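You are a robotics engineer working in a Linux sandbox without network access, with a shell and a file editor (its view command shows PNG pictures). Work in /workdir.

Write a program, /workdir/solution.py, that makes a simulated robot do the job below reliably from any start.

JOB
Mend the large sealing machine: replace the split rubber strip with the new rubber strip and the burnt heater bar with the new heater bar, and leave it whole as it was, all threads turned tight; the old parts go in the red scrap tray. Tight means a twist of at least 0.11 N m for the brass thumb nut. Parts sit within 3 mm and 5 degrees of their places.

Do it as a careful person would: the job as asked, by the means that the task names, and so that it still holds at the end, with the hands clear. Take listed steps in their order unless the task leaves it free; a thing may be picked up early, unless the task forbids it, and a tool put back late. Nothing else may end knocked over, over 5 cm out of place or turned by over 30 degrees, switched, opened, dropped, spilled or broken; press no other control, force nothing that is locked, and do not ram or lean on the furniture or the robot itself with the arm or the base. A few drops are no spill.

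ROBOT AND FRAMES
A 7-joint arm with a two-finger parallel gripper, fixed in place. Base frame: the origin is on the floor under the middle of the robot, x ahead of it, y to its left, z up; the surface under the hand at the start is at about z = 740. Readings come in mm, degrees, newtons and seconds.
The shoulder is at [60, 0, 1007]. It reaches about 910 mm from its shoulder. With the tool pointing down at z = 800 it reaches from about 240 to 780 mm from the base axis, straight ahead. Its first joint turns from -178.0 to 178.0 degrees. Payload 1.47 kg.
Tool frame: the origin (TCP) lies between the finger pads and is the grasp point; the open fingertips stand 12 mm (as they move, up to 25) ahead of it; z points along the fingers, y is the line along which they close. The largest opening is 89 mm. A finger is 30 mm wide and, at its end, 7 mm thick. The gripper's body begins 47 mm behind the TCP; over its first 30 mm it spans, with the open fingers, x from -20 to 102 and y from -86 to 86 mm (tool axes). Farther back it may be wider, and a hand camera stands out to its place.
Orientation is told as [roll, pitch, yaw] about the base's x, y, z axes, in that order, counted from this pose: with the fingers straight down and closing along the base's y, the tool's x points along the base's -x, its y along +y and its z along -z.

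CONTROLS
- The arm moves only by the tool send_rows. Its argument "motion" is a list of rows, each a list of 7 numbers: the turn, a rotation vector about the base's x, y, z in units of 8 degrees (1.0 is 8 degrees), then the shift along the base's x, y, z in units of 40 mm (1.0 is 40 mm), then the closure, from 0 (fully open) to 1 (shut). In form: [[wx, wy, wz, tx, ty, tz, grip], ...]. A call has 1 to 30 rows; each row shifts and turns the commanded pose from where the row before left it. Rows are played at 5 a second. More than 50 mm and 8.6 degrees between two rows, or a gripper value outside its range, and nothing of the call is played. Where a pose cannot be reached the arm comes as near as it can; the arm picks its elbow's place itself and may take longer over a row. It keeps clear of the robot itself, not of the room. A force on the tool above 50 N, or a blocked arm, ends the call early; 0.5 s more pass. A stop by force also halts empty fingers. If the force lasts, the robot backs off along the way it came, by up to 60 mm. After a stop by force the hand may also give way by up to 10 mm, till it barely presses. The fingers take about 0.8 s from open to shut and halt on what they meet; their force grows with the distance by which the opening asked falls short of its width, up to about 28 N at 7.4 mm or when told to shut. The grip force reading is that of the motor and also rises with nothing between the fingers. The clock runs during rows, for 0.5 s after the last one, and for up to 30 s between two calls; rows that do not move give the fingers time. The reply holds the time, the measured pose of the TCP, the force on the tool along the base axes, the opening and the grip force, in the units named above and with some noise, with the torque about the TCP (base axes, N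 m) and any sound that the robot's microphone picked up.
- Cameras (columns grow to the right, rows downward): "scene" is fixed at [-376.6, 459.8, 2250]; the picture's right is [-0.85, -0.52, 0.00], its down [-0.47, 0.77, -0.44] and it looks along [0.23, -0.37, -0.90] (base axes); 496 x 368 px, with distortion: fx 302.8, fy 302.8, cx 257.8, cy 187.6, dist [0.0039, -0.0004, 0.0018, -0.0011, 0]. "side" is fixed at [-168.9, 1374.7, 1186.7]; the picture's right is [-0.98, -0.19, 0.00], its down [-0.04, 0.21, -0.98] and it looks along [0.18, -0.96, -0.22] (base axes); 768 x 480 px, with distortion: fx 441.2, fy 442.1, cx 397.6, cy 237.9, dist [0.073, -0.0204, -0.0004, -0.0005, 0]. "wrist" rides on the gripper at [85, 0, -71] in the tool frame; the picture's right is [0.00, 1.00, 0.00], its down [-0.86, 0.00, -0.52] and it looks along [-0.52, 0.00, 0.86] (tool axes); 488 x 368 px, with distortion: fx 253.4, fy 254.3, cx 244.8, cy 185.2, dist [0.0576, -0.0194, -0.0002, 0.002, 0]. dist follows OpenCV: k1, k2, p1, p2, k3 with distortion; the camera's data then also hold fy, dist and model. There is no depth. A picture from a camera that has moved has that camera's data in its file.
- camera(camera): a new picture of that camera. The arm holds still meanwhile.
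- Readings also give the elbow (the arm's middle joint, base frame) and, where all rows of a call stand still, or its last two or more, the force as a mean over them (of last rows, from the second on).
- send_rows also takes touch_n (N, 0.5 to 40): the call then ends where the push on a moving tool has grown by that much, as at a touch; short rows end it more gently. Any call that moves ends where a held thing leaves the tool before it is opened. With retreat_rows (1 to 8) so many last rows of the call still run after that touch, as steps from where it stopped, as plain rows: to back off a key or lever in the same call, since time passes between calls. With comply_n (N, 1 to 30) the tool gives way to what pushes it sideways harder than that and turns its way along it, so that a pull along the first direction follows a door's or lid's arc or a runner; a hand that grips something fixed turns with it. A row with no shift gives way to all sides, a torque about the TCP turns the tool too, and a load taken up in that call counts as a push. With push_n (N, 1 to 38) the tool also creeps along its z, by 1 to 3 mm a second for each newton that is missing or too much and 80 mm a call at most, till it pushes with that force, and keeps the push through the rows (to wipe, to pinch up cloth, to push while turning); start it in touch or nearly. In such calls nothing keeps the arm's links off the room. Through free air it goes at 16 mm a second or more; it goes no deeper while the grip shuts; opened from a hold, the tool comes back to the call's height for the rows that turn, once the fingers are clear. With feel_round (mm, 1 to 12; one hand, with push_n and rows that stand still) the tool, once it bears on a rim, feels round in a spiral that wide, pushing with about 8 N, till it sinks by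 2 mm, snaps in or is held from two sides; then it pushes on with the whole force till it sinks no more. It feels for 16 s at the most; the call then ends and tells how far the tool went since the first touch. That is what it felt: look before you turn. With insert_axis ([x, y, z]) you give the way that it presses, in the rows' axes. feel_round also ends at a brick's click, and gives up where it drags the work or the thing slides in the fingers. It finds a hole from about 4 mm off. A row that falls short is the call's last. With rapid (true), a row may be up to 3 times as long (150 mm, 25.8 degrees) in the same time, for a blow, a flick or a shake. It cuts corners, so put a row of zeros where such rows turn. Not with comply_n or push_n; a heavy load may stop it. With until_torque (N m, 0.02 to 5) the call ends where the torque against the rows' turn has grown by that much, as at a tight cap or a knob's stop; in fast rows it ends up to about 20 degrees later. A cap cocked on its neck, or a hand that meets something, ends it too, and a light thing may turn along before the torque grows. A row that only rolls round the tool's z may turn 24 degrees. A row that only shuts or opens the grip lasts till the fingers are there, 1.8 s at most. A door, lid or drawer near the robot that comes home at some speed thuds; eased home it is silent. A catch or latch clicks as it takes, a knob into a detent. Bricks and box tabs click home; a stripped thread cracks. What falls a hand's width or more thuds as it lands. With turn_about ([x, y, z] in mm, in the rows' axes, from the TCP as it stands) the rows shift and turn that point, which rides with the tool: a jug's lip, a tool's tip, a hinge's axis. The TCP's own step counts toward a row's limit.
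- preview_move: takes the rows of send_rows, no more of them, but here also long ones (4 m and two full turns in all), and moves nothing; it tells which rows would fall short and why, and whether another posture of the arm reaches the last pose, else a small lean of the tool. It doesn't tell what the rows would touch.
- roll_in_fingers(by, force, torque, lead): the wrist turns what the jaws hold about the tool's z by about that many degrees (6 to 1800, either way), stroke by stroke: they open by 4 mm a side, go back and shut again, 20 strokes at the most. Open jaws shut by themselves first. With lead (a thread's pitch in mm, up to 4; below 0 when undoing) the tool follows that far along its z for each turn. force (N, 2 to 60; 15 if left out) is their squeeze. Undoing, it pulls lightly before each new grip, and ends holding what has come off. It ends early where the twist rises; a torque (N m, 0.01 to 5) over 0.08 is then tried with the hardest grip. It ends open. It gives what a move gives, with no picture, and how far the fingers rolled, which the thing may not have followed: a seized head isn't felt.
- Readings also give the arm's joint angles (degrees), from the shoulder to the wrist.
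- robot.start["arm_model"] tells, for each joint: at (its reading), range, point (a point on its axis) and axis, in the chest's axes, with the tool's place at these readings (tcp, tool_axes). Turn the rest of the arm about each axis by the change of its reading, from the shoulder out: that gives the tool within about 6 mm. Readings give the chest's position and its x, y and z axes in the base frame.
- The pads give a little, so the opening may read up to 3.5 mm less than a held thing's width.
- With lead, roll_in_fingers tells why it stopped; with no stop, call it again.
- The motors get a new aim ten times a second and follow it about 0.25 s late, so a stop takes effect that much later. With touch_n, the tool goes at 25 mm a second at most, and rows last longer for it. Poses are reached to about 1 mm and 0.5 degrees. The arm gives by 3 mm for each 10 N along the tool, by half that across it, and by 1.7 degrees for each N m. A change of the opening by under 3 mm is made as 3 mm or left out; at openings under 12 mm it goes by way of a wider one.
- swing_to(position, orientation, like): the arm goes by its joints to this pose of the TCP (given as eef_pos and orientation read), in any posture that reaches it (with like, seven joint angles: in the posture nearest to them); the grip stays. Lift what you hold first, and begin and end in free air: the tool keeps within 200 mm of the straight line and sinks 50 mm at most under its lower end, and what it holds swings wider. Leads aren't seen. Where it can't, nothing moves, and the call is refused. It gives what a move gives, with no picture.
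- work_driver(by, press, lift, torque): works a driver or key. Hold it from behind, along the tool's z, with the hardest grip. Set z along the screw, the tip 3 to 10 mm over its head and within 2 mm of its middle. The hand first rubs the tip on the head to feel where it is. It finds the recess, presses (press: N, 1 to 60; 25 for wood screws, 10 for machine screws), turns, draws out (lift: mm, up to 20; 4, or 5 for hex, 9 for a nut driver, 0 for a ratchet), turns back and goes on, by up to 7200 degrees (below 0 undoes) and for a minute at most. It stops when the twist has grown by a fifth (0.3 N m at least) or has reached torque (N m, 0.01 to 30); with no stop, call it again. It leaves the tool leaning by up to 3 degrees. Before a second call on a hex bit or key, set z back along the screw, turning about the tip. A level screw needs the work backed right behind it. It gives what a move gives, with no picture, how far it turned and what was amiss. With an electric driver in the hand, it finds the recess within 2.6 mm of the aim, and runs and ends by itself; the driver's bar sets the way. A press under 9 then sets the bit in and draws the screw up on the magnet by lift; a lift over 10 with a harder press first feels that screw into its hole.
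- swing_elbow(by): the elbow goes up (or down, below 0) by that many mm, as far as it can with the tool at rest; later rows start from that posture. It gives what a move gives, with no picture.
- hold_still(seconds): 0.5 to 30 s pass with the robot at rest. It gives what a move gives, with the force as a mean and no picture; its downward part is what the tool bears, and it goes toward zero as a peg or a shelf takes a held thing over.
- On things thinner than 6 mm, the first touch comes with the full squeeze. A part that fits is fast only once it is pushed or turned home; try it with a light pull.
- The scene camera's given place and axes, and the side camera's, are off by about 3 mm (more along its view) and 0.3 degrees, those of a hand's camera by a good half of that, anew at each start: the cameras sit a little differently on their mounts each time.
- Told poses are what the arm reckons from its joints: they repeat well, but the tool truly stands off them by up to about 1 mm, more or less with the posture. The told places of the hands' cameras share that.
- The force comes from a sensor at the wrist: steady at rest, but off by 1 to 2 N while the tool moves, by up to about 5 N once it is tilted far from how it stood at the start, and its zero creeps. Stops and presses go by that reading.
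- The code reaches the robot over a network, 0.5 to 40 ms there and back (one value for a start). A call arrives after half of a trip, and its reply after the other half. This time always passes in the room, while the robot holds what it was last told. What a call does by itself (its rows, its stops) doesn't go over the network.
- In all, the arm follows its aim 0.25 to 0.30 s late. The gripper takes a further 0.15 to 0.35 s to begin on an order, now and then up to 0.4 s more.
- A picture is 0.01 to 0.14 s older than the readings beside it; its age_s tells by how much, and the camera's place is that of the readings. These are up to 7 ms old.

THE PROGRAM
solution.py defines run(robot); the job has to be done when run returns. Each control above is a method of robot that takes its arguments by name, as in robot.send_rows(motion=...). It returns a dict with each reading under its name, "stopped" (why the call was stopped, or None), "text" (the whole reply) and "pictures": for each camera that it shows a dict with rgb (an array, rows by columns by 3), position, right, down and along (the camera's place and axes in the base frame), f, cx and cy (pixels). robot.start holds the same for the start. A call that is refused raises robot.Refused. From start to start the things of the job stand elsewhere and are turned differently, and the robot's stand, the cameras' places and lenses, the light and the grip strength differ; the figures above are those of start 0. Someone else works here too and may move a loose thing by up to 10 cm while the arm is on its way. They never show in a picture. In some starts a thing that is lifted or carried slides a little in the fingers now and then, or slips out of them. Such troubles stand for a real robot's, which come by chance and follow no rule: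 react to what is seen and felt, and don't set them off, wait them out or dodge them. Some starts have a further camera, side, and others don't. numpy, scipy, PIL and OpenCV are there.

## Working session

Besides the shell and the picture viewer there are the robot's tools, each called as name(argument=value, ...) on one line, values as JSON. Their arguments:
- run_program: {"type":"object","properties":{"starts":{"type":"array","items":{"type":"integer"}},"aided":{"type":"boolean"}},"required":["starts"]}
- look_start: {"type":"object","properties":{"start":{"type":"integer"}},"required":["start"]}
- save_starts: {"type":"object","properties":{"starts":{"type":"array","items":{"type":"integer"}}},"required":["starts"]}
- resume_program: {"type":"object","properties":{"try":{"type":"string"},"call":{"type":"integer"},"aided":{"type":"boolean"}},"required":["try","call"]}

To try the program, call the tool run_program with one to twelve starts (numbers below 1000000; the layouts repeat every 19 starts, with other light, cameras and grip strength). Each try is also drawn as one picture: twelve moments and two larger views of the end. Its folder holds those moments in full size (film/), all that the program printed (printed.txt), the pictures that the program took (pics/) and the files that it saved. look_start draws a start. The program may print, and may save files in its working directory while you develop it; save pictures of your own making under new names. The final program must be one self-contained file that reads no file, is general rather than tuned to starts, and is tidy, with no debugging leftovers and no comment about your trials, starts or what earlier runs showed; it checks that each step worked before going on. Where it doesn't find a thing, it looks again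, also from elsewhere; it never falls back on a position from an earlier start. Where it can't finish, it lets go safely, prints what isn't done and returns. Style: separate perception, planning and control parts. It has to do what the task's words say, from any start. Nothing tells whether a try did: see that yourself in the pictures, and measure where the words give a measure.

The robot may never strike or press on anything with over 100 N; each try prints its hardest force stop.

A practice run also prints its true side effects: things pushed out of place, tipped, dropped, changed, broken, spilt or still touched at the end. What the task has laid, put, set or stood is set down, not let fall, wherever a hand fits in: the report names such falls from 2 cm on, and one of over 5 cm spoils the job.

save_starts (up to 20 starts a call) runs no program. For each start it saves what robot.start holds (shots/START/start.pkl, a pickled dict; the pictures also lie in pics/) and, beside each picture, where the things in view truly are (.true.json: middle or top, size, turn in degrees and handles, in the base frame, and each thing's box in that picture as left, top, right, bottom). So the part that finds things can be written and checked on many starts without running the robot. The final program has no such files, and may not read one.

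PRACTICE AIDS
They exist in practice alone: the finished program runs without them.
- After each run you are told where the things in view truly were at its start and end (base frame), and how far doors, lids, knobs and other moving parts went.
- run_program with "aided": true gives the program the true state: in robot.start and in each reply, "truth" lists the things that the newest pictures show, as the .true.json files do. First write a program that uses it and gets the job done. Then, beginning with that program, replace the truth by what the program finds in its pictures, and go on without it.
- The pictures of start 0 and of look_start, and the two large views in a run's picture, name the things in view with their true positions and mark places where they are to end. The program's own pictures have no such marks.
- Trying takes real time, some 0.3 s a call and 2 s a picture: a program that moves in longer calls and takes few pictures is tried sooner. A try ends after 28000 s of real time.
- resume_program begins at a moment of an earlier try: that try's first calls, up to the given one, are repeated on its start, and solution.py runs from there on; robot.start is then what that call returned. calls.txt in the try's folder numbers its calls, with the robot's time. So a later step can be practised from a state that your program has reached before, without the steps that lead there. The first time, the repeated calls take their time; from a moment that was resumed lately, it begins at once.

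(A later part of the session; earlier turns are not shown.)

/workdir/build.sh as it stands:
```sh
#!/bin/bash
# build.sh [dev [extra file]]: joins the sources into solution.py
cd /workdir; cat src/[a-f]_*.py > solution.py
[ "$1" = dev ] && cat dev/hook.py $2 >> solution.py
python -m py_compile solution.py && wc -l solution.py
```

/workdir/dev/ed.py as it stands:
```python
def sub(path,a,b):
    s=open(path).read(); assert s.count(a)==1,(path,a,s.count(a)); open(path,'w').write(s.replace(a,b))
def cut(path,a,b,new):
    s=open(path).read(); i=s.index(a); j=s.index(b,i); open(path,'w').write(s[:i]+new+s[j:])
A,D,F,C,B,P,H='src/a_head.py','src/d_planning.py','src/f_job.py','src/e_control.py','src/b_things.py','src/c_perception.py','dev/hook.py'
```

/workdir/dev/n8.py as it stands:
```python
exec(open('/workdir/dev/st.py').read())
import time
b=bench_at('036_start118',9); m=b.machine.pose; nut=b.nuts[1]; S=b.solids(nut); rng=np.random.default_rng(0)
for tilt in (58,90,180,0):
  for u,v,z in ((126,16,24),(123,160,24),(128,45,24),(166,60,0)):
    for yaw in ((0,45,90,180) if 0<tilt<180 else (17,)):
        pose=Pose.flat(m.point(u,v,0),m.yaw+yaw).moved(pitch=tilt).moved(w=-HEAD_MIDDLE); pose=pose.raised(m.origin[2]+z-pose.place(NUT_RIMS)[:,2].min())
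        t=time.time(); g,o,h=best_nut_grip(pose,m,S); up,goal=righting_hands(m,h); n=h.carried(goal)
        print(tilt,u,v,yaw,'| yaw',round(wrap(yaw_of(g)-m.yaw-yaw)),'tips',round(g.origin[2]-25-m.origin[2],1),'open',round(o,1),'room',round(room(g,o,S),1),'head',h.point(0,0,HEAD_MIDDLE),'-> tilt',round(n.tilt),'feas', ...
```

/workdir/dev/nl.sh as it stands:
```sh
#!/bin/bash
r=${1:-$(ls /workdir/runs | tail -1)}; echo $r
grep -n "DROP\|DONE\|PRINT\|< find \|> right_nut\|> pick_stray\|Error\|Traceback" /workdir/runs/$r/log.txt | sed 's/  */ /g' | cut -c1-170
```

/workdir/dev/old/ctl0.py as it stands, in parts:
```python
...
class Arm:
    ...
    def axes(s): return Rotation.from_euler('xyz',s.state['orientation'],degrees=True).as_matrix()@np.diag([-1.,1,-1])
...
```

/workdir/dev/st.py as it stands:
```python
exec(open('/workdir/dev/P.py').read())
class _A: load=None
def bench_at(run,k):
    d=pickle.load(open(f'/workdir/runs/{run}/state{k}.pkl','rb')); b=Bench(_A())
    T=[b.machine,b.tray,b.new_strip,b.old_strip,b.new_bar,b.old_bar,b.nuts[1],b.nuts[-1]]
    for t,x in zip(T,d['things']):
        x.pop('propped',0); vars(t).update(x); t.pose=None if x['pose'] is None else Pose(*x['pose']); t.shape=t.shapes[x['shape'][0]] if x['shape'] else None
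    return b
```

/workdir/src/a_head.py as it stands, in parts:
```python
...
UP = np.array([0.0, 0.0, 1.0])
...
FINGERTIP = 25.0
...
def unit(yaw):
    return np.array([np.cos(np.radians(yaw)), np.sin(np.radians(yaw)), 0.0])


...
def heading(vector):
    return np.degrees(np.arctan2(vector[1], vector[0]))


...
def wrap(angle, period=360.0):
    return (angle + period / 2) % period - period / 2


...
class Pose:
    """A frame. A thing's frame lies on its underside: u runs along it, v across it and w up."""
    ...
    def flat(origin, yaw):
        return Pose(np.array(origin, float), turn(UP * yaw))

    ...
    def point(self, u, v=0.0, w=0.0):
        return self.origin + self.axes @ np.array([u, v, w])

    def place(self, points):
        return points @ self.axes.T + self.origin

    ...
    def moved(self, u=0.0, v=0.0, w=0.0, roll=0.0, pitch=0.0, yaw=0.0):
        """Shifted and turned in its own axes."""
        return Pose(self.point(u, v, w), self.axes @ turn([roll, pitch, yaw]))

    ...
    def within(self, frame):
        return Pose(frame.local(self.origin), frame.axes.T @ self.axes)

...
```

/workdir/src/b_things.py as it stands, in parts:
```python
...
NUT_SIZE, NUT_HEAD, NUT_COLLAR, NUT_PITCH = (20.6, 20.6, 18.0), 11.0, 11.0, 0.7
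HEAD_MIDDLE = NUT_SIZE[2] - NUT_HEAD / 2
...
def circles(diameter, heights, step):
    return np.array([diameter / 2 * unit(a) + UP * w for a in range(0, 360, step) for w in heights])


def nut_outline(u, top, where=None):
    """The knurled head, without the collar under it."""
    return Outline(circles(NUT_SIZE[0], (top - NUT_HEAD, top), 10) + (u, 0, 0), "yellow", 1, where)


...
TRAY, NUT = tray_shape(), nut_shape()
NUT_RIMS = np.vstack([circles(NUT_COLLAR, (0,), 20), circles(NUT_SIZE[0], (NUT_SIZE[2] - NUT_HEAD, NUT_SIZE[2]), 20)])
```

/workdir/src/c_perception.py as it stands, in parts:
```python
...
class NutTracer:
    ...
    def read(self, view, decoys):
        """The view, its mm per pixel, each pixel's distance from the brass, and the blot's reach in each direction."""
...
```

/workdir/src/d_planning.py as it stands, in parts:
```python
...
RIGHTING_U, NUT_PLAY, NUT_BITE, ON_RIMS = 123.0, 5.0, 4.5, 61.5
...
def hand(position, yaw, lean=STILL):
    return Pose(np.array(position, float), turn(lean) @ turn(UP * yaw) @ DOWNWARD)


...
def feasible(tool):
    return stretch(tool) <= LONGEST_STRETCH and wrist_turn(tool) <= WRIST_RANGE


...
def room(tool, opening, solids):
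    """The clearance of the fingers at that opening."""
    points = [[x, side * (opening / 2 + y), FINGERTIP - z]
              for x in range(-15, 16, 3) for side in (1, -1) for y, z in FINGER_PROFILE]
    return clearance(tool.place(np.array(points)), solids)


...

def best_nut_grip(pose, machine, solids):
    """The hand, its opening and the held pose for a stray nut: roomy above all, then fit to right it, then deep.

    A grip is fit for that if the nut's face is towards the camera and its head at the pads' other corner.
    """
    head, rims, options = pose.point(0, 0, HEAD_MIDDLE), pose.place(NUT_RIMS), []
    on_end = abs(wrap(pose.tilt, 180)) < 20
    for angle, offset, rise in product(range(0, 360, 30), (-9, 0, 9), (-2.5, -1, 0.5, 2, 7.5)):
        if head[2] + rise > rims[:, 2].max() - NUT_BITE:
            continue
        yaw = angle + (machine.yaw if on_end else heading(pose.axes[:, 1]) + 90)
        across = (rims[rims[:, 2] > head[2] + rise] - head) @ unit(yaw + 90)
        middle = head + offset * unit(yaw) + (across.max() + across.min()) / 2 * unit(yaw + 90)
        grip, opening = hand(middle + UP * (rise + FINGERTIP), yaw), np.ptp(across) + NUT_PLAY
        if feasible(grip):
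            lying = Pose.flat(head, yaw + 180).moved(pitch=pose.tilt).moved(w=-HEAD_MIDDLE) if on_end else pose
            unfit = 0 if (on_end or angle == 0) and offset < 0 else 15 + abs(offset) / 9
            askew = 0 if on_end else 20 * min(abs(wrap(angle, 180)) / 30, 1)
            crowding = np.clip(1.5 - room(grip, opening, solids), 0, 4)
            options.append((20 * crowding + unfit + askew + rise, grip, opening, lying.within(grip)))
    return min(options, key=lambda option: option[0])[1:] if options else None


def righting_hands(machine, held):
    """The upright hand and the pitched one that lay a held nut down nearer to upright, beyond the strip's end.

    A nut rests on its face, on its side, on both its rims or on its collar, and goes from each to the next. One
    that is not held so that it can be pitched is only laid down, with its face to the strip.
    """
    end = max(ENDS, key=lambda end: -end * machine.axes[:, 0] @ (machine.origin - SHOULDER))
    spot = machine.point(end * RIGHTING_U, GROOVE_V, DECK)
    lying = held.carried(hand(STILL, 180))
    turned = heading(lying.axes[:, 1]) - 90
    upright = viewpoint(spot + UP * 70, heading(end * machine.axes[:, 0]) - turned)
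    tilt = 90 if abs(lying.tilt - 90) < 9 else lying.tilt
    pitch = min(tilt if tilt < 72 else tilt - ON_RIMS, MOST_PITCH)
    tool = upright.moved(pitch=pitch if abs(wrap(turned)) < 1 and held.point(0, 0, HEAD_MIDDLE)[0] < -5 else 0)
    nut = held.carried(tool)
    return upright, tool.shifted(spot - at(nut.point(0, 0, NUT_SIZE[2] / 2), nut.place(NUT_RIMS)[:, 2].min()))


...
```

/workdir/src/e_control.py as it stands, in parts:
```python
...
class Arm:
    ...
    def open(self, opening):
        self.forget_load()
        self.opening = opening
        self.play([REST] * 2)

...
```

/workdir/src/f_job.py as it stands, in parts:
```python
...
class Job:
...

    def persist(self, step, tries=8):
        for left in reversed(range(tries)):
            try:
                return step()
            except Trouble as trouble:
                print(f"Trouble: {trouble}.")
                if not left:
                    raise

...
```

```bash
cd /workdir; python - <<'E'
exec(open('dev/ed.py').read())
cut(D,'def best_nut_grip','def righting_hands','''def best_nut_grip(pose, machine, solids):
    """The hand, its opening and the held pose for a stray nut: roomy and secure above all, then fit to right it.

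    The pads ride up where the nut tapers. To be righted it must face the camera, at the pads' other corner.
    """
    head, options = pose.point(0, 0, HEAD_MIDDLE), []
    rims, on_end = pose.place(nut_rims(4)) - head, abs(wrap(pose.tilt, 180)) < 20
    for angle, offset, rise in product(range(0, 360, 30), (-9, 0, 9), (-2.5, -1, 0.5, 2, 7.5)):
        if rise > rims[:, 2].max() - NUT_BITE:
            continue
        yaw = angle + (machine.yaw if on_end else heading(pose.axes[:, 1]) + 90)
        across, higher = (rims[rims[:, 2] > level] @ unit(yaw + 90) for level in (rise, rise + 2.5))
        middle = head + offset * unit(yaw) + (across.max() + across.min()) / 2 * unit(yaw + 90)
        grip, opening = hand(middle + UP * (rise + FINGERTIP), yaw), np.ptp(across) + NUT_PLAY
        if feasible(grip):
            lying = Pose.flat(head, yaw + 180).moved(pitch=pose.tilt).moved(w=-HEAD_MIDDLE) if on_end else pose
            unfit = 0 if (on_end or angle == 0) and offset < 0 else 12 + abs(offset) / 9
            askew = 0 if on_end or angle % 180 == 0 else 8 if angle % 90 == 0 else 25
            crowding, taper = np.clip(1.5 - room(grip, opening, solids), 0, 4), np.ptp(across) - np.ptp(higher)
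            options.append((20 * (crowding + taper) + unfit + askew + rise, grip, opening, lying.within(grip)))
    return min(options, key=lambda option: option[0])[1:] if options else None


''')
sub(B,'''def nut_outline(''','''def nut_rims(step):
    return np.vstack([circles(NUT_COLLAR, (0,), step), circles(NUT_SIZE[0], (NUT_SIZE[2] - NUT_HEAD, NUT_SIZE[2]), step)])


def nut_outline(''')
s=open(B).read(); i=s.index('NUT_RIMS = '); open(B,'w').write(s[:i]+'NUT_RIMS = nut_rims(20)\n')
sub(B,'''    return np.vstack([circles(NUT_COLLAR, (0,), step), circles(NUT_SIZE[0], (NUT_SIZE[2] - NUT_HEAD, NUT_SIZE[2]), step)])
''','''    diameter, _, height = NUT_SIZE
    return np.vstack([circles(NUT_COLLAR, (0,), step), circles(diameter, (height - NUT_HEAD, height), step)])
''')
sub(F,'def persist(self, step, tries=8):','def persist(self, step, tries=12):')
E
sed -i 's/for u,v,z in ((126,16,24),/for u,v,z in ((126,16,24),(112,14,24),/' dev/n8.py; python dev/n8.py | cut -c1-130
```

```text
58 126 16 0 | yaw -180 tips 37.6 open 25.6 room 1.9 head [-9. -0. 27.] -> tilt 0 feas True room 8.4 0.12
58 126 16 45 | yaw -180 tips 36.1 open 25.6 room 1.7 head [ 9.  -0.  25.5] -> tilt 58 feas True room 2.0 0.11
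58 126 16 90 | yaw -180 tips 37.6 open 25.6 room 2.0 head [-9.  0. 27.] -> tilt 0 feas True room 8.4 0.12
58 126 16 180 | yaw -180 tips 37.6 open 25.6 room 1.9 head [-9. -0. 27.] -> tilt 0 feas True room 8.4 0.12
58 112 14 0 | yaw -180 tips 36.1 open 25.6 room 2.1 head [ 9.   0.  25.5] -> tilt 58 feas True room 2.0 0.12
58 112 14 45 | yaw -180 tips 37.6 open 25.6 room 1.9 head [-9. -0. 27.] -> tilt 0 feas True room 8.4 0.11
58 112 14 90 | yaw -180 tips 36.1 open 25.6 room 2.4 head [-9.   0.  25.5] -> tilt 0 feas True room 7.6 0.12
58 112 14 180 | yaw -180 tips 36.1 open 25.6 room 2.1 head [-9.  -0.  25.5] -> tilt 0 feas True room 7.6 0.12
58 123 160 0 | yaw -180 tips 33.1 open 25.6 room 6.6 head [-0.   0.  22.5] -> tilt 58 feas True room 6.6 0.12
58 123 160 45 | yaw -180 tips 34.6 open 25.6 room 1.6 head [ 9.  0. 24.] -> tilt 58 feas True room 2.0 0.12
58 123 160 90 | yaw -180 tips 34.6 open 25.6 room 1.6 head [-9. -0. 24.] -> tilt 0 feas True room 6.8 0.12
58 123 160 180 | yaw 180 tips 33.1 open 25.6 room 6.6 head [-9.  -0.  22.5] -> tilt 0 feas True room 6.0 0.12
58 128 45 0 | yaw -180 tips 33.1 open 25.6 room 2.9 head [-0.   0.  22.5] -> tilt 58 feas True room 6.6 0.12
58 128 45 45 | yaw -180 tips 37.6 open 25.6 room 2.0 head [-0. -0. 27.] -> tilt 58 feas True room 6.6 0.11
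58 128 45 90 | yaw -180 tips 37.6 open 25.6 room 2.0 head [-9.  0. 27.] -> tilt 0 feas True room 8.4 0.12
58 128 45 180 | yaw -180 tips 36.1 open 25.6 room 2.4 head [-9.  -0.  25.5] -> tilt 0 feas True room 7.6 0.12
58 166 60 0 | yaw -180 tips 9.1 open 25.6 room 7.0 head [-9.  -0.  22.5] -> tilt 0 feas True room 6.0 0.11
58 166 60 45 | yaw 150 tips 9.1 open 28.3 room 0.3 head [-9.  -0.  22.5] -> tilt 58 feas True room -0.5 0.12
58 166 60 90 | yaw -90 tips 12.1 open 21.1 room 7.0 head [ 9.    2.07 25.5 ] -> tilt 58 feas True room 2.5 0.11
58 166 60 180 | yaw -180 tips 9.1 open 25.6 room 7.0 head [ 9.   0.  22.5] -> tilt 58 feas True room 2.0 0.11
90 126 16 0 | yaw -90 tips 34.8 open 23.0 room 1.6 head [ 9.   3.5 25.5] -> tilt 90 feas False room 1.1 0.12
90 126 16 45 | yaw -180 tips 34.8 open 25.5 room 1.1 head [ 9.  -0.  25.5] -> tilt 90 feas True room 2.5 0.11
90 126 16 90 | yaw -90 tips 36.3 open 23.0 room 0.6 head [ 0.   3.5 27. ] -> tilt 90 feas True room 2.6 0.12
90 126 16 180 | yaw 90 tips 36.3 open 23.0 room 0.6 head [-0.  -3.5 27. ] -> tilt 90 feas True room 2.6 0.12
90 112 14 0 | yaw -90 tips 36.3 open 23.0 room 2.5 head [-9.   3.5 27. ] -> tilt 90 feas True room 2.6 0.12
90 112 14 45 | yaw -90 tips 34.8 open 23.0 room 1.6 head [ 9.   3.5 25.5] -> tilt 90 feas False room 1.1 0.11
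90 112 14 90 | yaw -90 tips 36.3 open 23.0 room 2.1 head [-9.   3.5 27. ] -> tilt 90 feas True room 2.6 0.12
90 112 14 180 | yaw -90 tips 34.8 open 23.0 room 1.5 head [-9.   3.5 25.5] -> tilt 90 feas True room 1.1 0.12
90 123 160 0 | yaw -180 tips 31.8 open 25.6 room 5.8 head [-0.   0.  22.5] -> tilt 90 feas True room 5.2 0.12
90 123 160 45 | yaw -90 tips 34.8 open 23.0 room 1.7 head [-0.   3.5 25.5] -> tilt 90 feas True room 1.1 0.12
90 123 160 90 | yaw -90 tips 31.8 open 23.0 room 2.2 head [-0.   3.5 22.5] -> tilt 90 feas True room -1.3 0.12
90 123 160 180 | yaw 180 tips 31.8 open 25.6 room 5.8 head [-9.  -0.  22.5] -> tilt 61 feas True room 6.6 0.12
90 128 45 0 | yaw -180 tips 31.8 open 25.6 room 2.9 head [-0.   0.  22.5] -> tilt 90 feas True room 5.2 0.12
90 128 45 45 | yaw -90 tips 36.3 open 23.0 room 2.5 head [-9.   3.5 27. ] -> tilt 90 feas True room 2.6 0.11
90 128 45 90 | yaw -90 tips 31.8 open 23.0 room 2.9 head [ 0.   3.5 22.5] -> tilt 90 feas True room -1.3 0.12
90 128 45 180 | yaw -180 tips 31.8 open 25.6 room 2.9 head [ 0.  -0.  22.5] -> tilt 90 feas True room 5.2 0.12
90 166 60 0 | yaw -180 tips 7.8 open 25.6 room 7.0 head [-9.  -0.  22.5] -> tilt 61 feas True room 6.6 0.12
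90 166 60 45 | yaw -30 tips 7.8 open 28.3 room 0.3 head [ 9.   0.  22.5] -> tilt 90 feas True room -1.9 0.12
90 166 60 90 | yaw -90 tips 7.8 open 23.0 room 7.0 head [ 9.   3.5 22.5] -> tilt 90 feas False room -1.3 0.11
90 166 60 180 | yaw -180 tips 7.8 open 25.6 room 7.0 head [ 9.   0.  22.5] -> tilt 90 feas True room 2.5 0.11
180 126 16 17 | yaw 73 tips 37.0 open 16.0 room 2.1 head [-9.  -0.  32.5] -> tilt 115 feas True room 9.4 0.16
180 112 14 17 | yaw -17 tips 37.0 open 16.0 room 2.1 head [-9.  -0.  32.5] -> tilt 115 feas True room 9.4 0.16
180 123 160 17 | yaw -17 tips 27.0 open 25.6 room 1.6 head [-9.  -0.  22.5] -> tilt 115 feas True room 5.1 0.16
180 128 45 17 | yaw -17 tips 37.0 open 16.0 room 3.3 head [-9.  -0.  32.5] -> tilt 115 feas True room 9.4 0.16
180 166 60 17 | yaw 163 tips 3.0 open 25.6 room 7.0 head [-9.   0.  22.5] -> tilt 115 feas True room 5.1 0.15
0 126 16 17 | yaw -77 tips 37.0 open 25.6 room 1.4 head [-9.   0.  25.5] -> tilt 0 feas True room 6.6 0.1
0 112 14 17 | yaw -17 tips 35.5 open 25.6 room 1.7 head [-9. -0. 24.] -> tilt 0 feas True room 6.6 0.1
0 123 160 17 | yaw -17 tips 34.0 open 25.6 room 6.6 head [-9.  -0.  22.5] -> tilt 0 feas True room 6.6 0.09
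0 128 45 17 | yaw -17 tips 35.5 open 25.6 room 1.8 head [-9. -0. 24.] -> tilt 0 feas True room 6.6 0.1
0 166 60 17 | yaw 163 tips 10.0 open 25.6 room 7.0 head [-9.   0.  22.5] -> tilt 0 feas True room 6.6 0.09
```

```bash
cd /workdir; cp dev/nutexp.py dev/e1.py; echo "_CFG.update(resume=('036_start118',9),n=7,seed=5,cap=1600,tries=5,table=0.35,pitches=(60,65))" >> dev/e1.py; ./build.sh dev dev/e1.py
```

```text
2142 solution.py
```

resume_program(try="036_start118", call=312, aided=true)

```text
start 118: the program ran to its end; ended at 2337 s after 907 calls; force stops 0; side effects: none; picture: runs/053_start118/film.png
truly, at the start (base frame, mm): large vacuum sealer middle [433.0, 287.0, 758.0], turned -93.0 degrees; new heater bar middle [650.0, 238.0, 746.0], turned -84.0 degrees; brass thumb nut middle [410.0, 410.0, 773.0], turned -93.0 degrees; brass thumb nut middle [399.0, 166.0, 773.0], turned -93.0 degrees; foam ring middle [447.0, 286.0, 768.0], turned -93.0 degrees; foam ring middle [523.0, 283.0, 768.0], turned -93.0 degrees; new rubber strip middle [696.0, 205.0, 747.0], turned -88.0 degrees; split rubber strip middle [564.0, 281.0, 767.0], turned -93.0 degrees; burnt heater bar middle [405.0, 288.0, 767.0], turned -93.0 degrees; scrap top [536.0, -91.0, 744.0], turned -80.0 degrees; large sealer lid middle [536.0, 282.0, 752.0], turned to 180.0 degrees (shut 0.0, open 180.0); red scrap tray middle [536.0, -91.0, 751.0], turned -80.0 degrees; leaflet middle [827.0, 91.0, 873.0], turned -91.0 degrees; white card box lid flap middle [513.0, 469.0, 741.0], turned to 0.0 degrees (shut 90.0, open 0.0)
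truly, at the end (base frame, mm): large vacuum sealer middle [433.0, 287.0, 758.0], turned -93.0 degrees; new heater bar middle [405.0, 288.0, 767.0], turned -93.0 degrees; brass thumb nut middle [453.0, 409.0, 773.0], turned -120.0 degrees; brass thumb nut middle [441.0, 164.0, 773.0], turned 60.0 degrees; foam ring middle [447.0, 286.0, 768.0], turned -93.0 degrees; foam ring middle [523.0, 283.0, 768.0], turned -93.0 degrees; new rubber strip middle [565.0, 281.0, 767.0], turned -93.0 degrees; split rubber strip middle [529.0, -65.0, 751.0], turned -170.0 degrees; burnt heater bar middle [535.0, -93.0, 750.0], turned -170.0 degrees; scrap top [536.0, -90.0, 744.0], turned -80.0 degrees; large sealer lid middle [536.0, 282.0, 752.0], turned to 180.0 degrees (shut 0.0, open 180.0); red scrap tray middle [536.0, -90.0, 751.0], turned -80.0 degrees; white card box lid flap middle [513.0, 469.0, 741.0], turned to -0.0 degrees (shut 90.0, open 0.0); leaflet middle [827.0, 91.0, 873.0], turned -91.0 degrees
truly, parts that move: large sealer lid turns from 0 (shut) to 180 (open) degrees: 180 at the start, 180 to 180 on the way, 180 at the end; white card box lid flap turns from 90 (shut) to 0 (open) degrees: 0 at the start, 0 to 0 on the way, -0 at the end; white card box right lid wing turns from 90 (shut) to 0 (open) degrees: 0 at the start, 0 to 0 on the way, 0 at the end; white card box lid turns from 90 (shut) to 0 (open) degrees: 0 at the start, 0 to 0 on the way, -0 at the end; white card box left lid wing turns from 90 (shut) to 0 (open) degrees: 0 at the start, 0 to 0 on the way, 0 at the end; white card box right back ear turns from 90 (shut) to 0 (open) degrees: 0 at the start, 0 to 0 on the way, 0 at the end; white card box back wall turns from 90 (shut) to 0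 (open) degrees: -0 at the start, -0 to -0 on the way, 0 at the end
```

```bash
cd /workdir; dev/nl.sh | grep -v "> " | head -60
```

```text
053_start118
39:DROP 0 -1 129 48 pitch 60 yaw -66 TRUE 459 412 774 y-171 t58 757 791
61: < find 1.20 1.41 47.66 94.99 none TRUE 459 412 774 y-171 t58 757 791
77: < find 0.59 0.68 0.87 0.92 mid 458.9 412.9 774.4 tilt 59 head -64 TRUE 459 412 774 y-171 t58 757 791
117: < find 0.62 0.63 0.84 0.98 mid 557.3 158.3 774.4 tilt 60 head 83 TRUE 557 158 774 y-21 t58 757 791
154: < find 0.53 0.58 0.68 2.55 mid 558.9 158.2 773.8 tilt 2 head -190 TRUE 558 158 773 y-30 t0 764 783
192:DONE 0 453.2 410.6 764.5 TRUE 453 410 773 y-30 t0 764 783
231:DROP 1 1 131 13 pitch 65 yaw -83 TRUE 411 155 774 y70 t72 760 789
253: < find 0.62 0.70 0.95 1.06 mid 411.6 155.6 774.4 tilt 72 head -85 TRUE 411 155 774 y70 t72 760 789
290: < find 0.55 0.63 0.66 2.60 mid 557.6 156.2 774.2 tilt 5 head -155 TRUE 557 156 773 y-104 t0 764 783
327:DONE 1 441.3 162.4 764.0 TRUE 441 161 773 y-103 t0 764 783
366:DROP 2 1 118 17 pitch 65 yaw -221 TRUE 415 170 774 y-135 t58 759 789
389: < find 0.54 0.59 0.87 0.90 mid 414.8 170.9 773.3 tilt 58 head -221 TRUE 415 170 774 y-135 t58 759 789
428: < find 0.50 0.59 0.62 2.91 mid 559.8 156.2 774.0 tilt 3 head -215 TRUE 559 155 773 y161 t0 764 783
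465:DONE 2 440.9 162.2 764.0 TRUE 441 161 773 y161 t0 764 783
504:DROP 3 -1 188 45 pitch 65 yaw -208 TRUE 452 476 754 y-114 t90 739 768
527: < find 0.60 0.63 0.65 0.87 mid 450.9 476.9 754.4 tilt 90 head -201 TRUE 452 476 754 y-114 t90 739 768
568: < find 0.59 0.64 0.98 0.99 mid 559.4 156.0 774.3 tilt 59 head 80 TRUE 559 155 774 y-143 t58 757 791
605: < find 0.56 0.61 0.63 2.56 mid 557.8 157.4 774.2 tilt 4 head -171 TRUE 557 157 773 y-120 t0 764 783
643:DONE 3 453.1 410.7 764.5 TRUE 453 409 773 y-120 t0 764 783
681:DROP 4 1 120 15 pitch 65 yaw -65 TRUE 411 164 774 y-161 t58 758 789
703: < find 0.53 0.66 0.75 24.21 mid 409.5 164.7 772.7 tilt 57 head -78 TRUE 411 164 774 y-161 t58 758 789
740: < find 0.59 0.61 0.79 0.96 mid 557.0 158.2 771.0 tilt 60 head 88 TRUE 558 158 774 y4 t58 758 789
777: < find 0.51 0.59 0.64 2.96 mid 559.1 155.4 770.8 tilt 3 head -229 TRUE 560 155 773 y7 t0 764 783
814:DONE 4 439.9 161.4 764.0 TRUE 441 161 773 y7 t0 764 783
852:DROP 5 1 132 16 pitch 65 yaw -197 TRUE 414 155 774 y0 t58 758 789
874: < find 0.57 0.64 0.81 1.55 mid 413.2 156.2 772.0 tilt 56 head -195 TRUE 414 155 774 y0 t58 758 789
911: < find 0.50 0.62 0.65 2.99 mid 557.7 154.7 770.6 tilt 2 head -204 TRUE 558 154 773 y-85 t0 764 783
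948:DONE 5 439.7 163.3 764.0 TRUE 440 162 773 y-85 t0 764 783
986:DROP 6 1 122 22 pitch 60 yaw -138 TRUE 405 156 777 y16 t134 760 794
1008: < find 0.66 0.72 0.73 0.89 mid 404.2 156.4 775.6 tilt 134 head -119 TRUE 405 156 777 y16 t134 760 794
1045: < find 0.74 0.74 0.83 0.91 mid 553.9 164.7 774.5 tilt 142 head 50 TRUE 555 164 777 y-103 t142 762 793
1083: < find 0.64 0.84 1.07 1.54 mid 557.4 157.2 771.9 tilt 86 head -268 TRUE 558 157 775 y2 t90 761 789
1120: < find 0.60 0.61 0.93 0.93 mid 558.5 156.4 770.7 tilt 58 head 88 TRUE 559 156 774 y44 t58 757 791
1159: < find 0.50 0.56 0.64 2.90 mid 558.9 156.0 770.6 tilt 2 head -256 TRUE 560 155 773 y60 t0 764 783
1196:DONE 6 440.4 164.6 764.0 TRUE 441 164 773 y60 t0 764 783
```

```bash
cd /workdir; ls; ls dev; wc -l src/*; grep -n "report" src/*; cat build.sh
```

```text
__pycache__
build.sh
dev
pics
runs
shots
solution.py
src
start0
P.py
__pycache__
a.png
auto.py
b.png
cal.pkl
cases.py
col.py
collect.py
crop.py
drop.py
ds.py
e1.py
ed.py
exp.py
exp_h.py
exp_t.py
hook.py
lib0.py
loc.py
loc2.py
m_scene.png
m_side.png
m_wrist.png
mont.py
n1.py
n2.py
n3.py
n4.py
n5.py
n6.py
n7.py
n8.py
nl.sh
nutexp.py
old
showloc.py
solution_046.py
src_021
src_031
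src_034
src_044
st.py
t1.py
t2.py
t3.py
t4.py
t5.py
t6.py
t7.py
t8.py
tile.py
tr.py
tw.py
      0 src/__pycache__
    112 src/a_head.py
    173 src/b_things.py
    502 src/c_perception.py
    304 src/d_planning.py
    145 src/e_control.py
    780 src/f_job.py
   2016 total
src/c_perception.py:436:        self.report = np.sort(self.misses(centres, axes)[:, 0])
#!/bin/bash
# build.sh [dev [extra file]]: joins the sources into solution.py
cd /workdir; cat src/[a-f]_*.py > solution.py
[ "$1" = dev ] && cat dev/hook.py $2 >> solution.py
python -m py_compile solution.py && wc -l solution.pywc: src/__pycache__: Is a directory
grep: src/__pycache__: Is a directory
```

```bash
cd /workdir; cat src/a_head.py src/b_things.py
```

```text
"""Mends the large sealing machine: a new rubber strip, a new heater bar, the old ones scrapped.

All lengths are in mm and all angles in degrees, in the base frame unless told otherwise.
"""
from contextlib import suppress
from dataclasses import dataclass, field, replace
from functools import partial
from itertools import product

import cv2
import numpy as np
from scipy.spatial.transform import Rotation

# ---------------------------------------------------------------- geometry

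UP = np.array([0.0, 0.0, 1.0])
STILL = np.zeros(3)
DOWNWARD = np.diag([-1.0, 1.0, -1.0])
SHOULDER = np.array([60.0, 0.0, 1007.0])
TABLE = 740.0
FULL_OPENING = 88.8
FINGERTIP = 25.0
ENDS = (1, -1)


def unit(yaw):
    return np.array([np.cos(np.radians(yaw)), np.sin(np.radians(yaw)), 0.0])


def at(point, z):
    return np.array([point[0], point[1], z], float)


def heading(vector):
    return np.degrees(np.arctan2(vector[1], vector[0]))


def azimuth(point):
    return heading(point - SHOULDER)


def span(a, b):
    """Horizontal distance."""
    return np.hypot(a[0] - b[0], a[1] - b[1])


def wrap(angle, period=360.0):
    return (angle + period / 2) % period - period / 2


def turn(vector):
    return Rotation.from_rotvec(vector, degrees=True).as_matrix()


def tip_length(opening):
    """How far the fingertips stand ahead of the TCP."""
    return np.interp(opening, [0, 12, 20, 30, 40, 60, 88.8], [24.2, 24.9, 25.2, 24.8, 24.1, 21.0, 12.2])


@dataclass(frozen=True)
class Pose:
    """A frame. A thing's frame lies on its underside: u runs along it, v across it and w up."""

    origin: np.ndarray
    axes: np.ndarray

    @staticmethod
    def flat(origin, yaw):
        return Pose(np.array(origin, float), turn(UP * yaw))

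    @property
    def yaw(self):
        return heading(self.axes[:, 0])

    @property
    def tilt(self):
        return np.degrees(np.arccos(np.clip(self.axes[2, 2], -1, 1)))

    def point(self, u, v=0.0, w=0.0):
        return self.origin + self.axes @ np.array([u, v, w])

    def place(self, points):
        return points @ self.axes.T + self.origin

    def local(self, points):
        return (points - self.origin) @ self.axes

    def moved(self, u=0.0, v=0.0, w=0.0, roll=0.0, pitch=0.0, yaw=0.0):
        """Shifted and turned in its own axes."""
        return Pose(self.point(u, v, w), self.axes @ turn([roll, pitch, yaw]))

    def shifted(self, vector):
        return Pose(self.origin + vector, self.axes)

    def raised(self, by):
        return self.shifted(UP * by)

    def at_height(self, z):
        return Pose(at(self.origin, z), self.axes)

    def within(self, frame):
        return Pose(frame.local(self.origin), frame.axes.T @ self.axes)

    def carried(self, frame):
        return Pose(frame.place(self.origin), frame.axes @ self.axes)

    def gap(self, other, length):
        """The larger horizontal distance between the ends of a thing that long in the two poses."""
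        return max(span(self.point(u), other.point(u)) for u in (-length / 2, length / 2))


ORIGIN = Pose(STILL, np.eye(3))


# ---------------------------------------------------------------- the things

# The machine's frame lies midway between the studs; its v points to the open lid.
MACHINE_LENGTH, MACHINE_V, HINGE_V = 306.0, (-23.0, 183.0), 80.0
DECK = 24.0
RING_V = (42.0, 118.0)
RING_SIZE, RING_POCKET = (219.7, 30.0, 10.0), (220.6, 30.5)
GROOVE_V, GROOVE_FLOOR = 160.0, 20.0
RECESS_FLOOR = 21.0
STUD_U, STUD_TOP, NUT_TOP = 122.0, 36.0, 43.0

STRIP_SIZE = (210.0, 10.8, 14.0)
CROWN_RADIUS, FOOT_RADIUS = 3.3, 1.2
BAR_SIZE = (266.0, 13.8, 13.0)
BODY_LENGTH, TAB_HEIGHT = 210.0, 3.0
NUT_SIZE, NUT_HEAD, NUT_COLLAR, NUT_PITCH = (20.6, 20.6, 18.0), 11.0, 11.0, 0.7
HEAD_MIDDLE = NUT_SIZE[2] - NUT_HEAD / 2
TRAY_SIZE, TRAY_BASE, TRAY_FLOOR = (307.5, 107.5, 22.0), (304.0, 104.0), 4.0

# The solid parts of the machine and the tray, as boxes: u and v of the middle, then length, width and height.
RING_BOXES = (*((0, v + side, 220, 7, 34) for v in RING_V for side in (11.5, -11.5)),
              *((u, v, 7, 30, 34) for v in RING_V for u in (106.5, -106.5)))
MACHINE_BOXES = ((0, HINGE_V, 306, 206, DECK), *RING_BOXES, *((u, 0, 4, 4, STUD_TOP) for u in (STUD_U, -STUD_U)),
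                 *((u, HINGE_V, 66, 10, 40) for u in (108, -108)), *((u, HINGE_V, 4, 190, 36) for u in (148, -148)))
SEAT_BOXES = ((0, GROOVE_V, 212, 11, DECK), (0, 0, 268, 15, DECK))
TRAY_BOXES = ((0, 0, 304, 104, TRAY_FLOOR), *((0, v, 308, 5, 22) for v in (51.5, -51.5)),
              *((u, 0, 5, 108, 22) for u in (151.5, -151.5)))

# Bounds on light, red and yellow, in tones relative to the table's wood.
BLACK_RUBBER = ((-1.6, -0.22, -0.37), (-0.4, -0.1, -0.17))
GREY_RUBBER = ((-0.6, -0.16, -0.26), (-0.08, -0.085, -0.14))
BRIGHT_METAL = ((-0.1, -0.2, -0.33), (0.75, -0.03, 0.1))
BURNT_METAL = ((-1.7, -0.12, -0.25), (-0.35, 0.16, -0.03))
BRASS = ((-1.0, 0.0, 0.55), (0.3, 0.14, 1.0))
BURNT_BRASS = ((-1.5, 0.02, 0.22), (0.1, 0.22, 0.6))
FEET = (0, 1, -1, 2)


@dataclass(frozen=True)
class Outline:
    """A convex solid whose silhouette shows as a fall of one tone from inside to outside."""

    corners: np.ndarray
    tone: str
    sign: float = 1.0
    where: object = None


@dataclass(frozen=True)
class Shape:
    """How a thing is known: by its outlines, and from afar by patches of colour at one height.

    foot tells where its underside points: 0 down, 1 or -1 along v or against it, 2 up.
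    paint and tab_paint are the least and the most light, red and yellow that a long thing shows on any side.
    least_share is how much of the outlines, along the thing and across it, a view has to bear out.
    """

    size: tuple
    outlines: tuple
    patches: tuple
    patch_height: float
    symmetry: float = 180.0
    foot: int = 0
    paint: tuple = None
    tab_paint: tuple = None
    least_share: tuple = (0.42, 0.4)


def block(u, v, w):
    return np.array([[a, b, c] for a in u for b in v for c in w], float)


def box(size, margin=0.0):
    length, width, height = size
    return block((-length / 2 - margin, length / 2 + margin), (-width / 2 - margin, width / 2 + margin),
                 (-margin, height + margin))


def rectangle(size, v, w):
    return block((-size[0] / 2, size[0] / 2), (v - size[1] / 2, v + size[1] / 2), (w,))


def both_ends(colour, u0, u1, v0, v1):
    return (colour, u0, u1, v0, v1), (colour, -u1, -u0, v0, v1)


def both_sides(colour, u0, u1, v0, v1):
    return (colour, u0, u1, v0, v1), (colour, u0, u1, -v1, -v0)


def circles(diameter, heights, step):
    return np.array([diameter / 2 * unit(a) + UP * w for a in range(0, 360, step) for w in heights])


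def nut_rims(step):
    diameter, _, height = NUT_SIZE
    return np.vstack([circles(NUT_COLLAR, (0,), step), circles(diameter, (height - NUT_HEAD, height), step)])


def nut_outline(u, top, where=None):
    """The knurled head, without the collar under it."""
    return Outline(circles(NUT_SIZE[0], (top - NUT_HEAD, top), 10) + (u, 0, 0), "yellow", 1, where)


def machine_shape(with_nuts):
    outlines = [Outline(np.vstack([rectangle(RING_SIZE, v, DECK + RING_SIZE[2]), rectangle(RING_POCKET, v, DECK)]),
                        "light", -1, lambda p, v=v: (abs(p[:, 0]) < 95) | (abs(p[:, 1] - v) < 7))
                for v in RING_V]
    if with_nuts:
        top = DECK + NUT_SIZE[2]
        outlines += [nut_outline(u, top, lambda p: p[:, 2] > top - 8) for u in (STUD_U, -STUD_U)]
    patches = (("dark", -100, 100, 27, 57), ("dark", -100, 100, 103, 133), ("white", -60, 60, 62, 74),
               ("white", -100, 100, 139, 150), *both_ends("white", 118, 143, 25, 65),
               *both_ends("white", 118, 143, 100, 175), *both_ends("not white", 112, 132, -6, 6))
    return Shape((MACHINE_LENGTH, MACHINE_V[1] - MACHINE_V[0], DECK), tuple(outlines), patches, DECK + 4, 360.0)


def rolled(corners, size, foot):
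    """A long thing's points and its size when it lies with its underside that way."""
    length, width, height = size
    size = (length, height, width) if foot % 2 else size
    return (corners - UP * height / 2) @ turn([-90 * foot, 0, 0]) + UP * size[2] / 2, size


def strip_shape(colour, paint, foot):
    length, width, height = STRIP_SIZE
    profile = [(side * (width / 2 - r + r * np.cos(a)), height / 2 + top * (height / 2 - r + r * np.sin(a)))
               for top, r in ((1, CROWN_RADIUS), (-1, FOOT_RADIUS)) for side in (1, -1)
               for a in np.linspace(0, np.pi / 2, 5)]
    body = np.array([[u, v, w] for u in (-length / 2, length / 2) for v, w in profile])
    corners, size = rolled(body, STRIP_SIZE, foot)
    patches = (*both_ends(colour, 0, 60, -3, 3), *both_ends(colour, 60, 102, -3, 3),
               *both_sides("not " + colour, -95, 95, 13, 19), *both_ends("not " + colour, 112, 126, -4, 4),
               *both_ends("not brass", 110, 130, -4, 4))
    return Shape(size, (Outline(corners, "glow", -1),), patches, height / 2, foot=foot, paint=paint)


def bar_shape(paint, tab_paint, foot):
    length, width, height = BAR_SIZE
    half = BODY_LENGTH / 2
    tab, size = rolled(block((half, length / 2), (-width / 2, width / 2), (0, TAB_HEIGHT)), BAR_SIZE, foot)
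    outlines = (Outline(rectangle((BODY_LENGTH, size[1]), 0, size[2]), "blue"),
                *(Outline(tab * (end, 1, 1), "yellow", 1, lambda p: abs(p[:, 0]) > half + 6) for end in ENDS))
    patches = (*both_ends("brass", 112, 131, -4, 4), *both_ends("not dark", 0, 98, -4, 4),
               *both_ends("not brass", 0, 95, -4, 4), *both_ends("not brass", 140, 150, -4, 4),
               ("not brass", 110, 134, 13, 19), ("not brass", -134, -110, -19, -13))
    return Shape(size, outlines, patches, height / 2, foot=foot, paint=paint, tab_paint=tab_paint)


def tray_shape():
    length, width, height = TRAY_SIZE
    outline = Outline(np.vstack([rectangle(TRAY_SIZE, 0, height - 1), rectangle(TRAY_BASE, 0, 1)]), "red", 1,
                      lambda p: (abs(p[:, 0]) < length / 2 - 18) | (abs(p[:, 1]) < width / 2 - 18))
    patches = (*both_ends("red", 0, 110, -50, 50), *both_ends("red", 110, 150, -45, 45),
               *both_sides("not red", -140, 140, 62, 72), *both_ends("not red", 162, 172, -45, 45))
    return Shape(TRAY_SIZE, (outline,), patches, height / 2)


def nut_shape():
    patches = (("brass", -6, 6, -6, 6), *both_ends("not brass", 19, 25, -10, 10),
               *both_sides("not brass", -10, 10, 19, 25))
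    return Shape(NUT_SIZE, (nut_outline(0, NUT_SIZE[2]),), patches, 13.0, 3.0, least_share=(0.66, 0.6))


MACHINE, WHOLE_MACHINE = machine_shape(False), machine_shape(True)
NEW_STRIP = tuple(strip_shape("dark", BLACK_RUBBER, foot) for foot in FEET)
OLD_STRIP = tuple(strip_shape("grey", GREY_RUBBER, foot) for foot in FEET)
NEW_BAR = tuple(bar_shape(BRIGHT_METAL, BRASS, foot) for foot in FEET)
OLD_BAR = tuple(bar_shape(BURNT_METAL, BURNT_BRASS, foot) for foot in FEET)
TRAY, NUT = tray_shape(), nut_shape()
NUT_RIMS = nut_rims(20)
```

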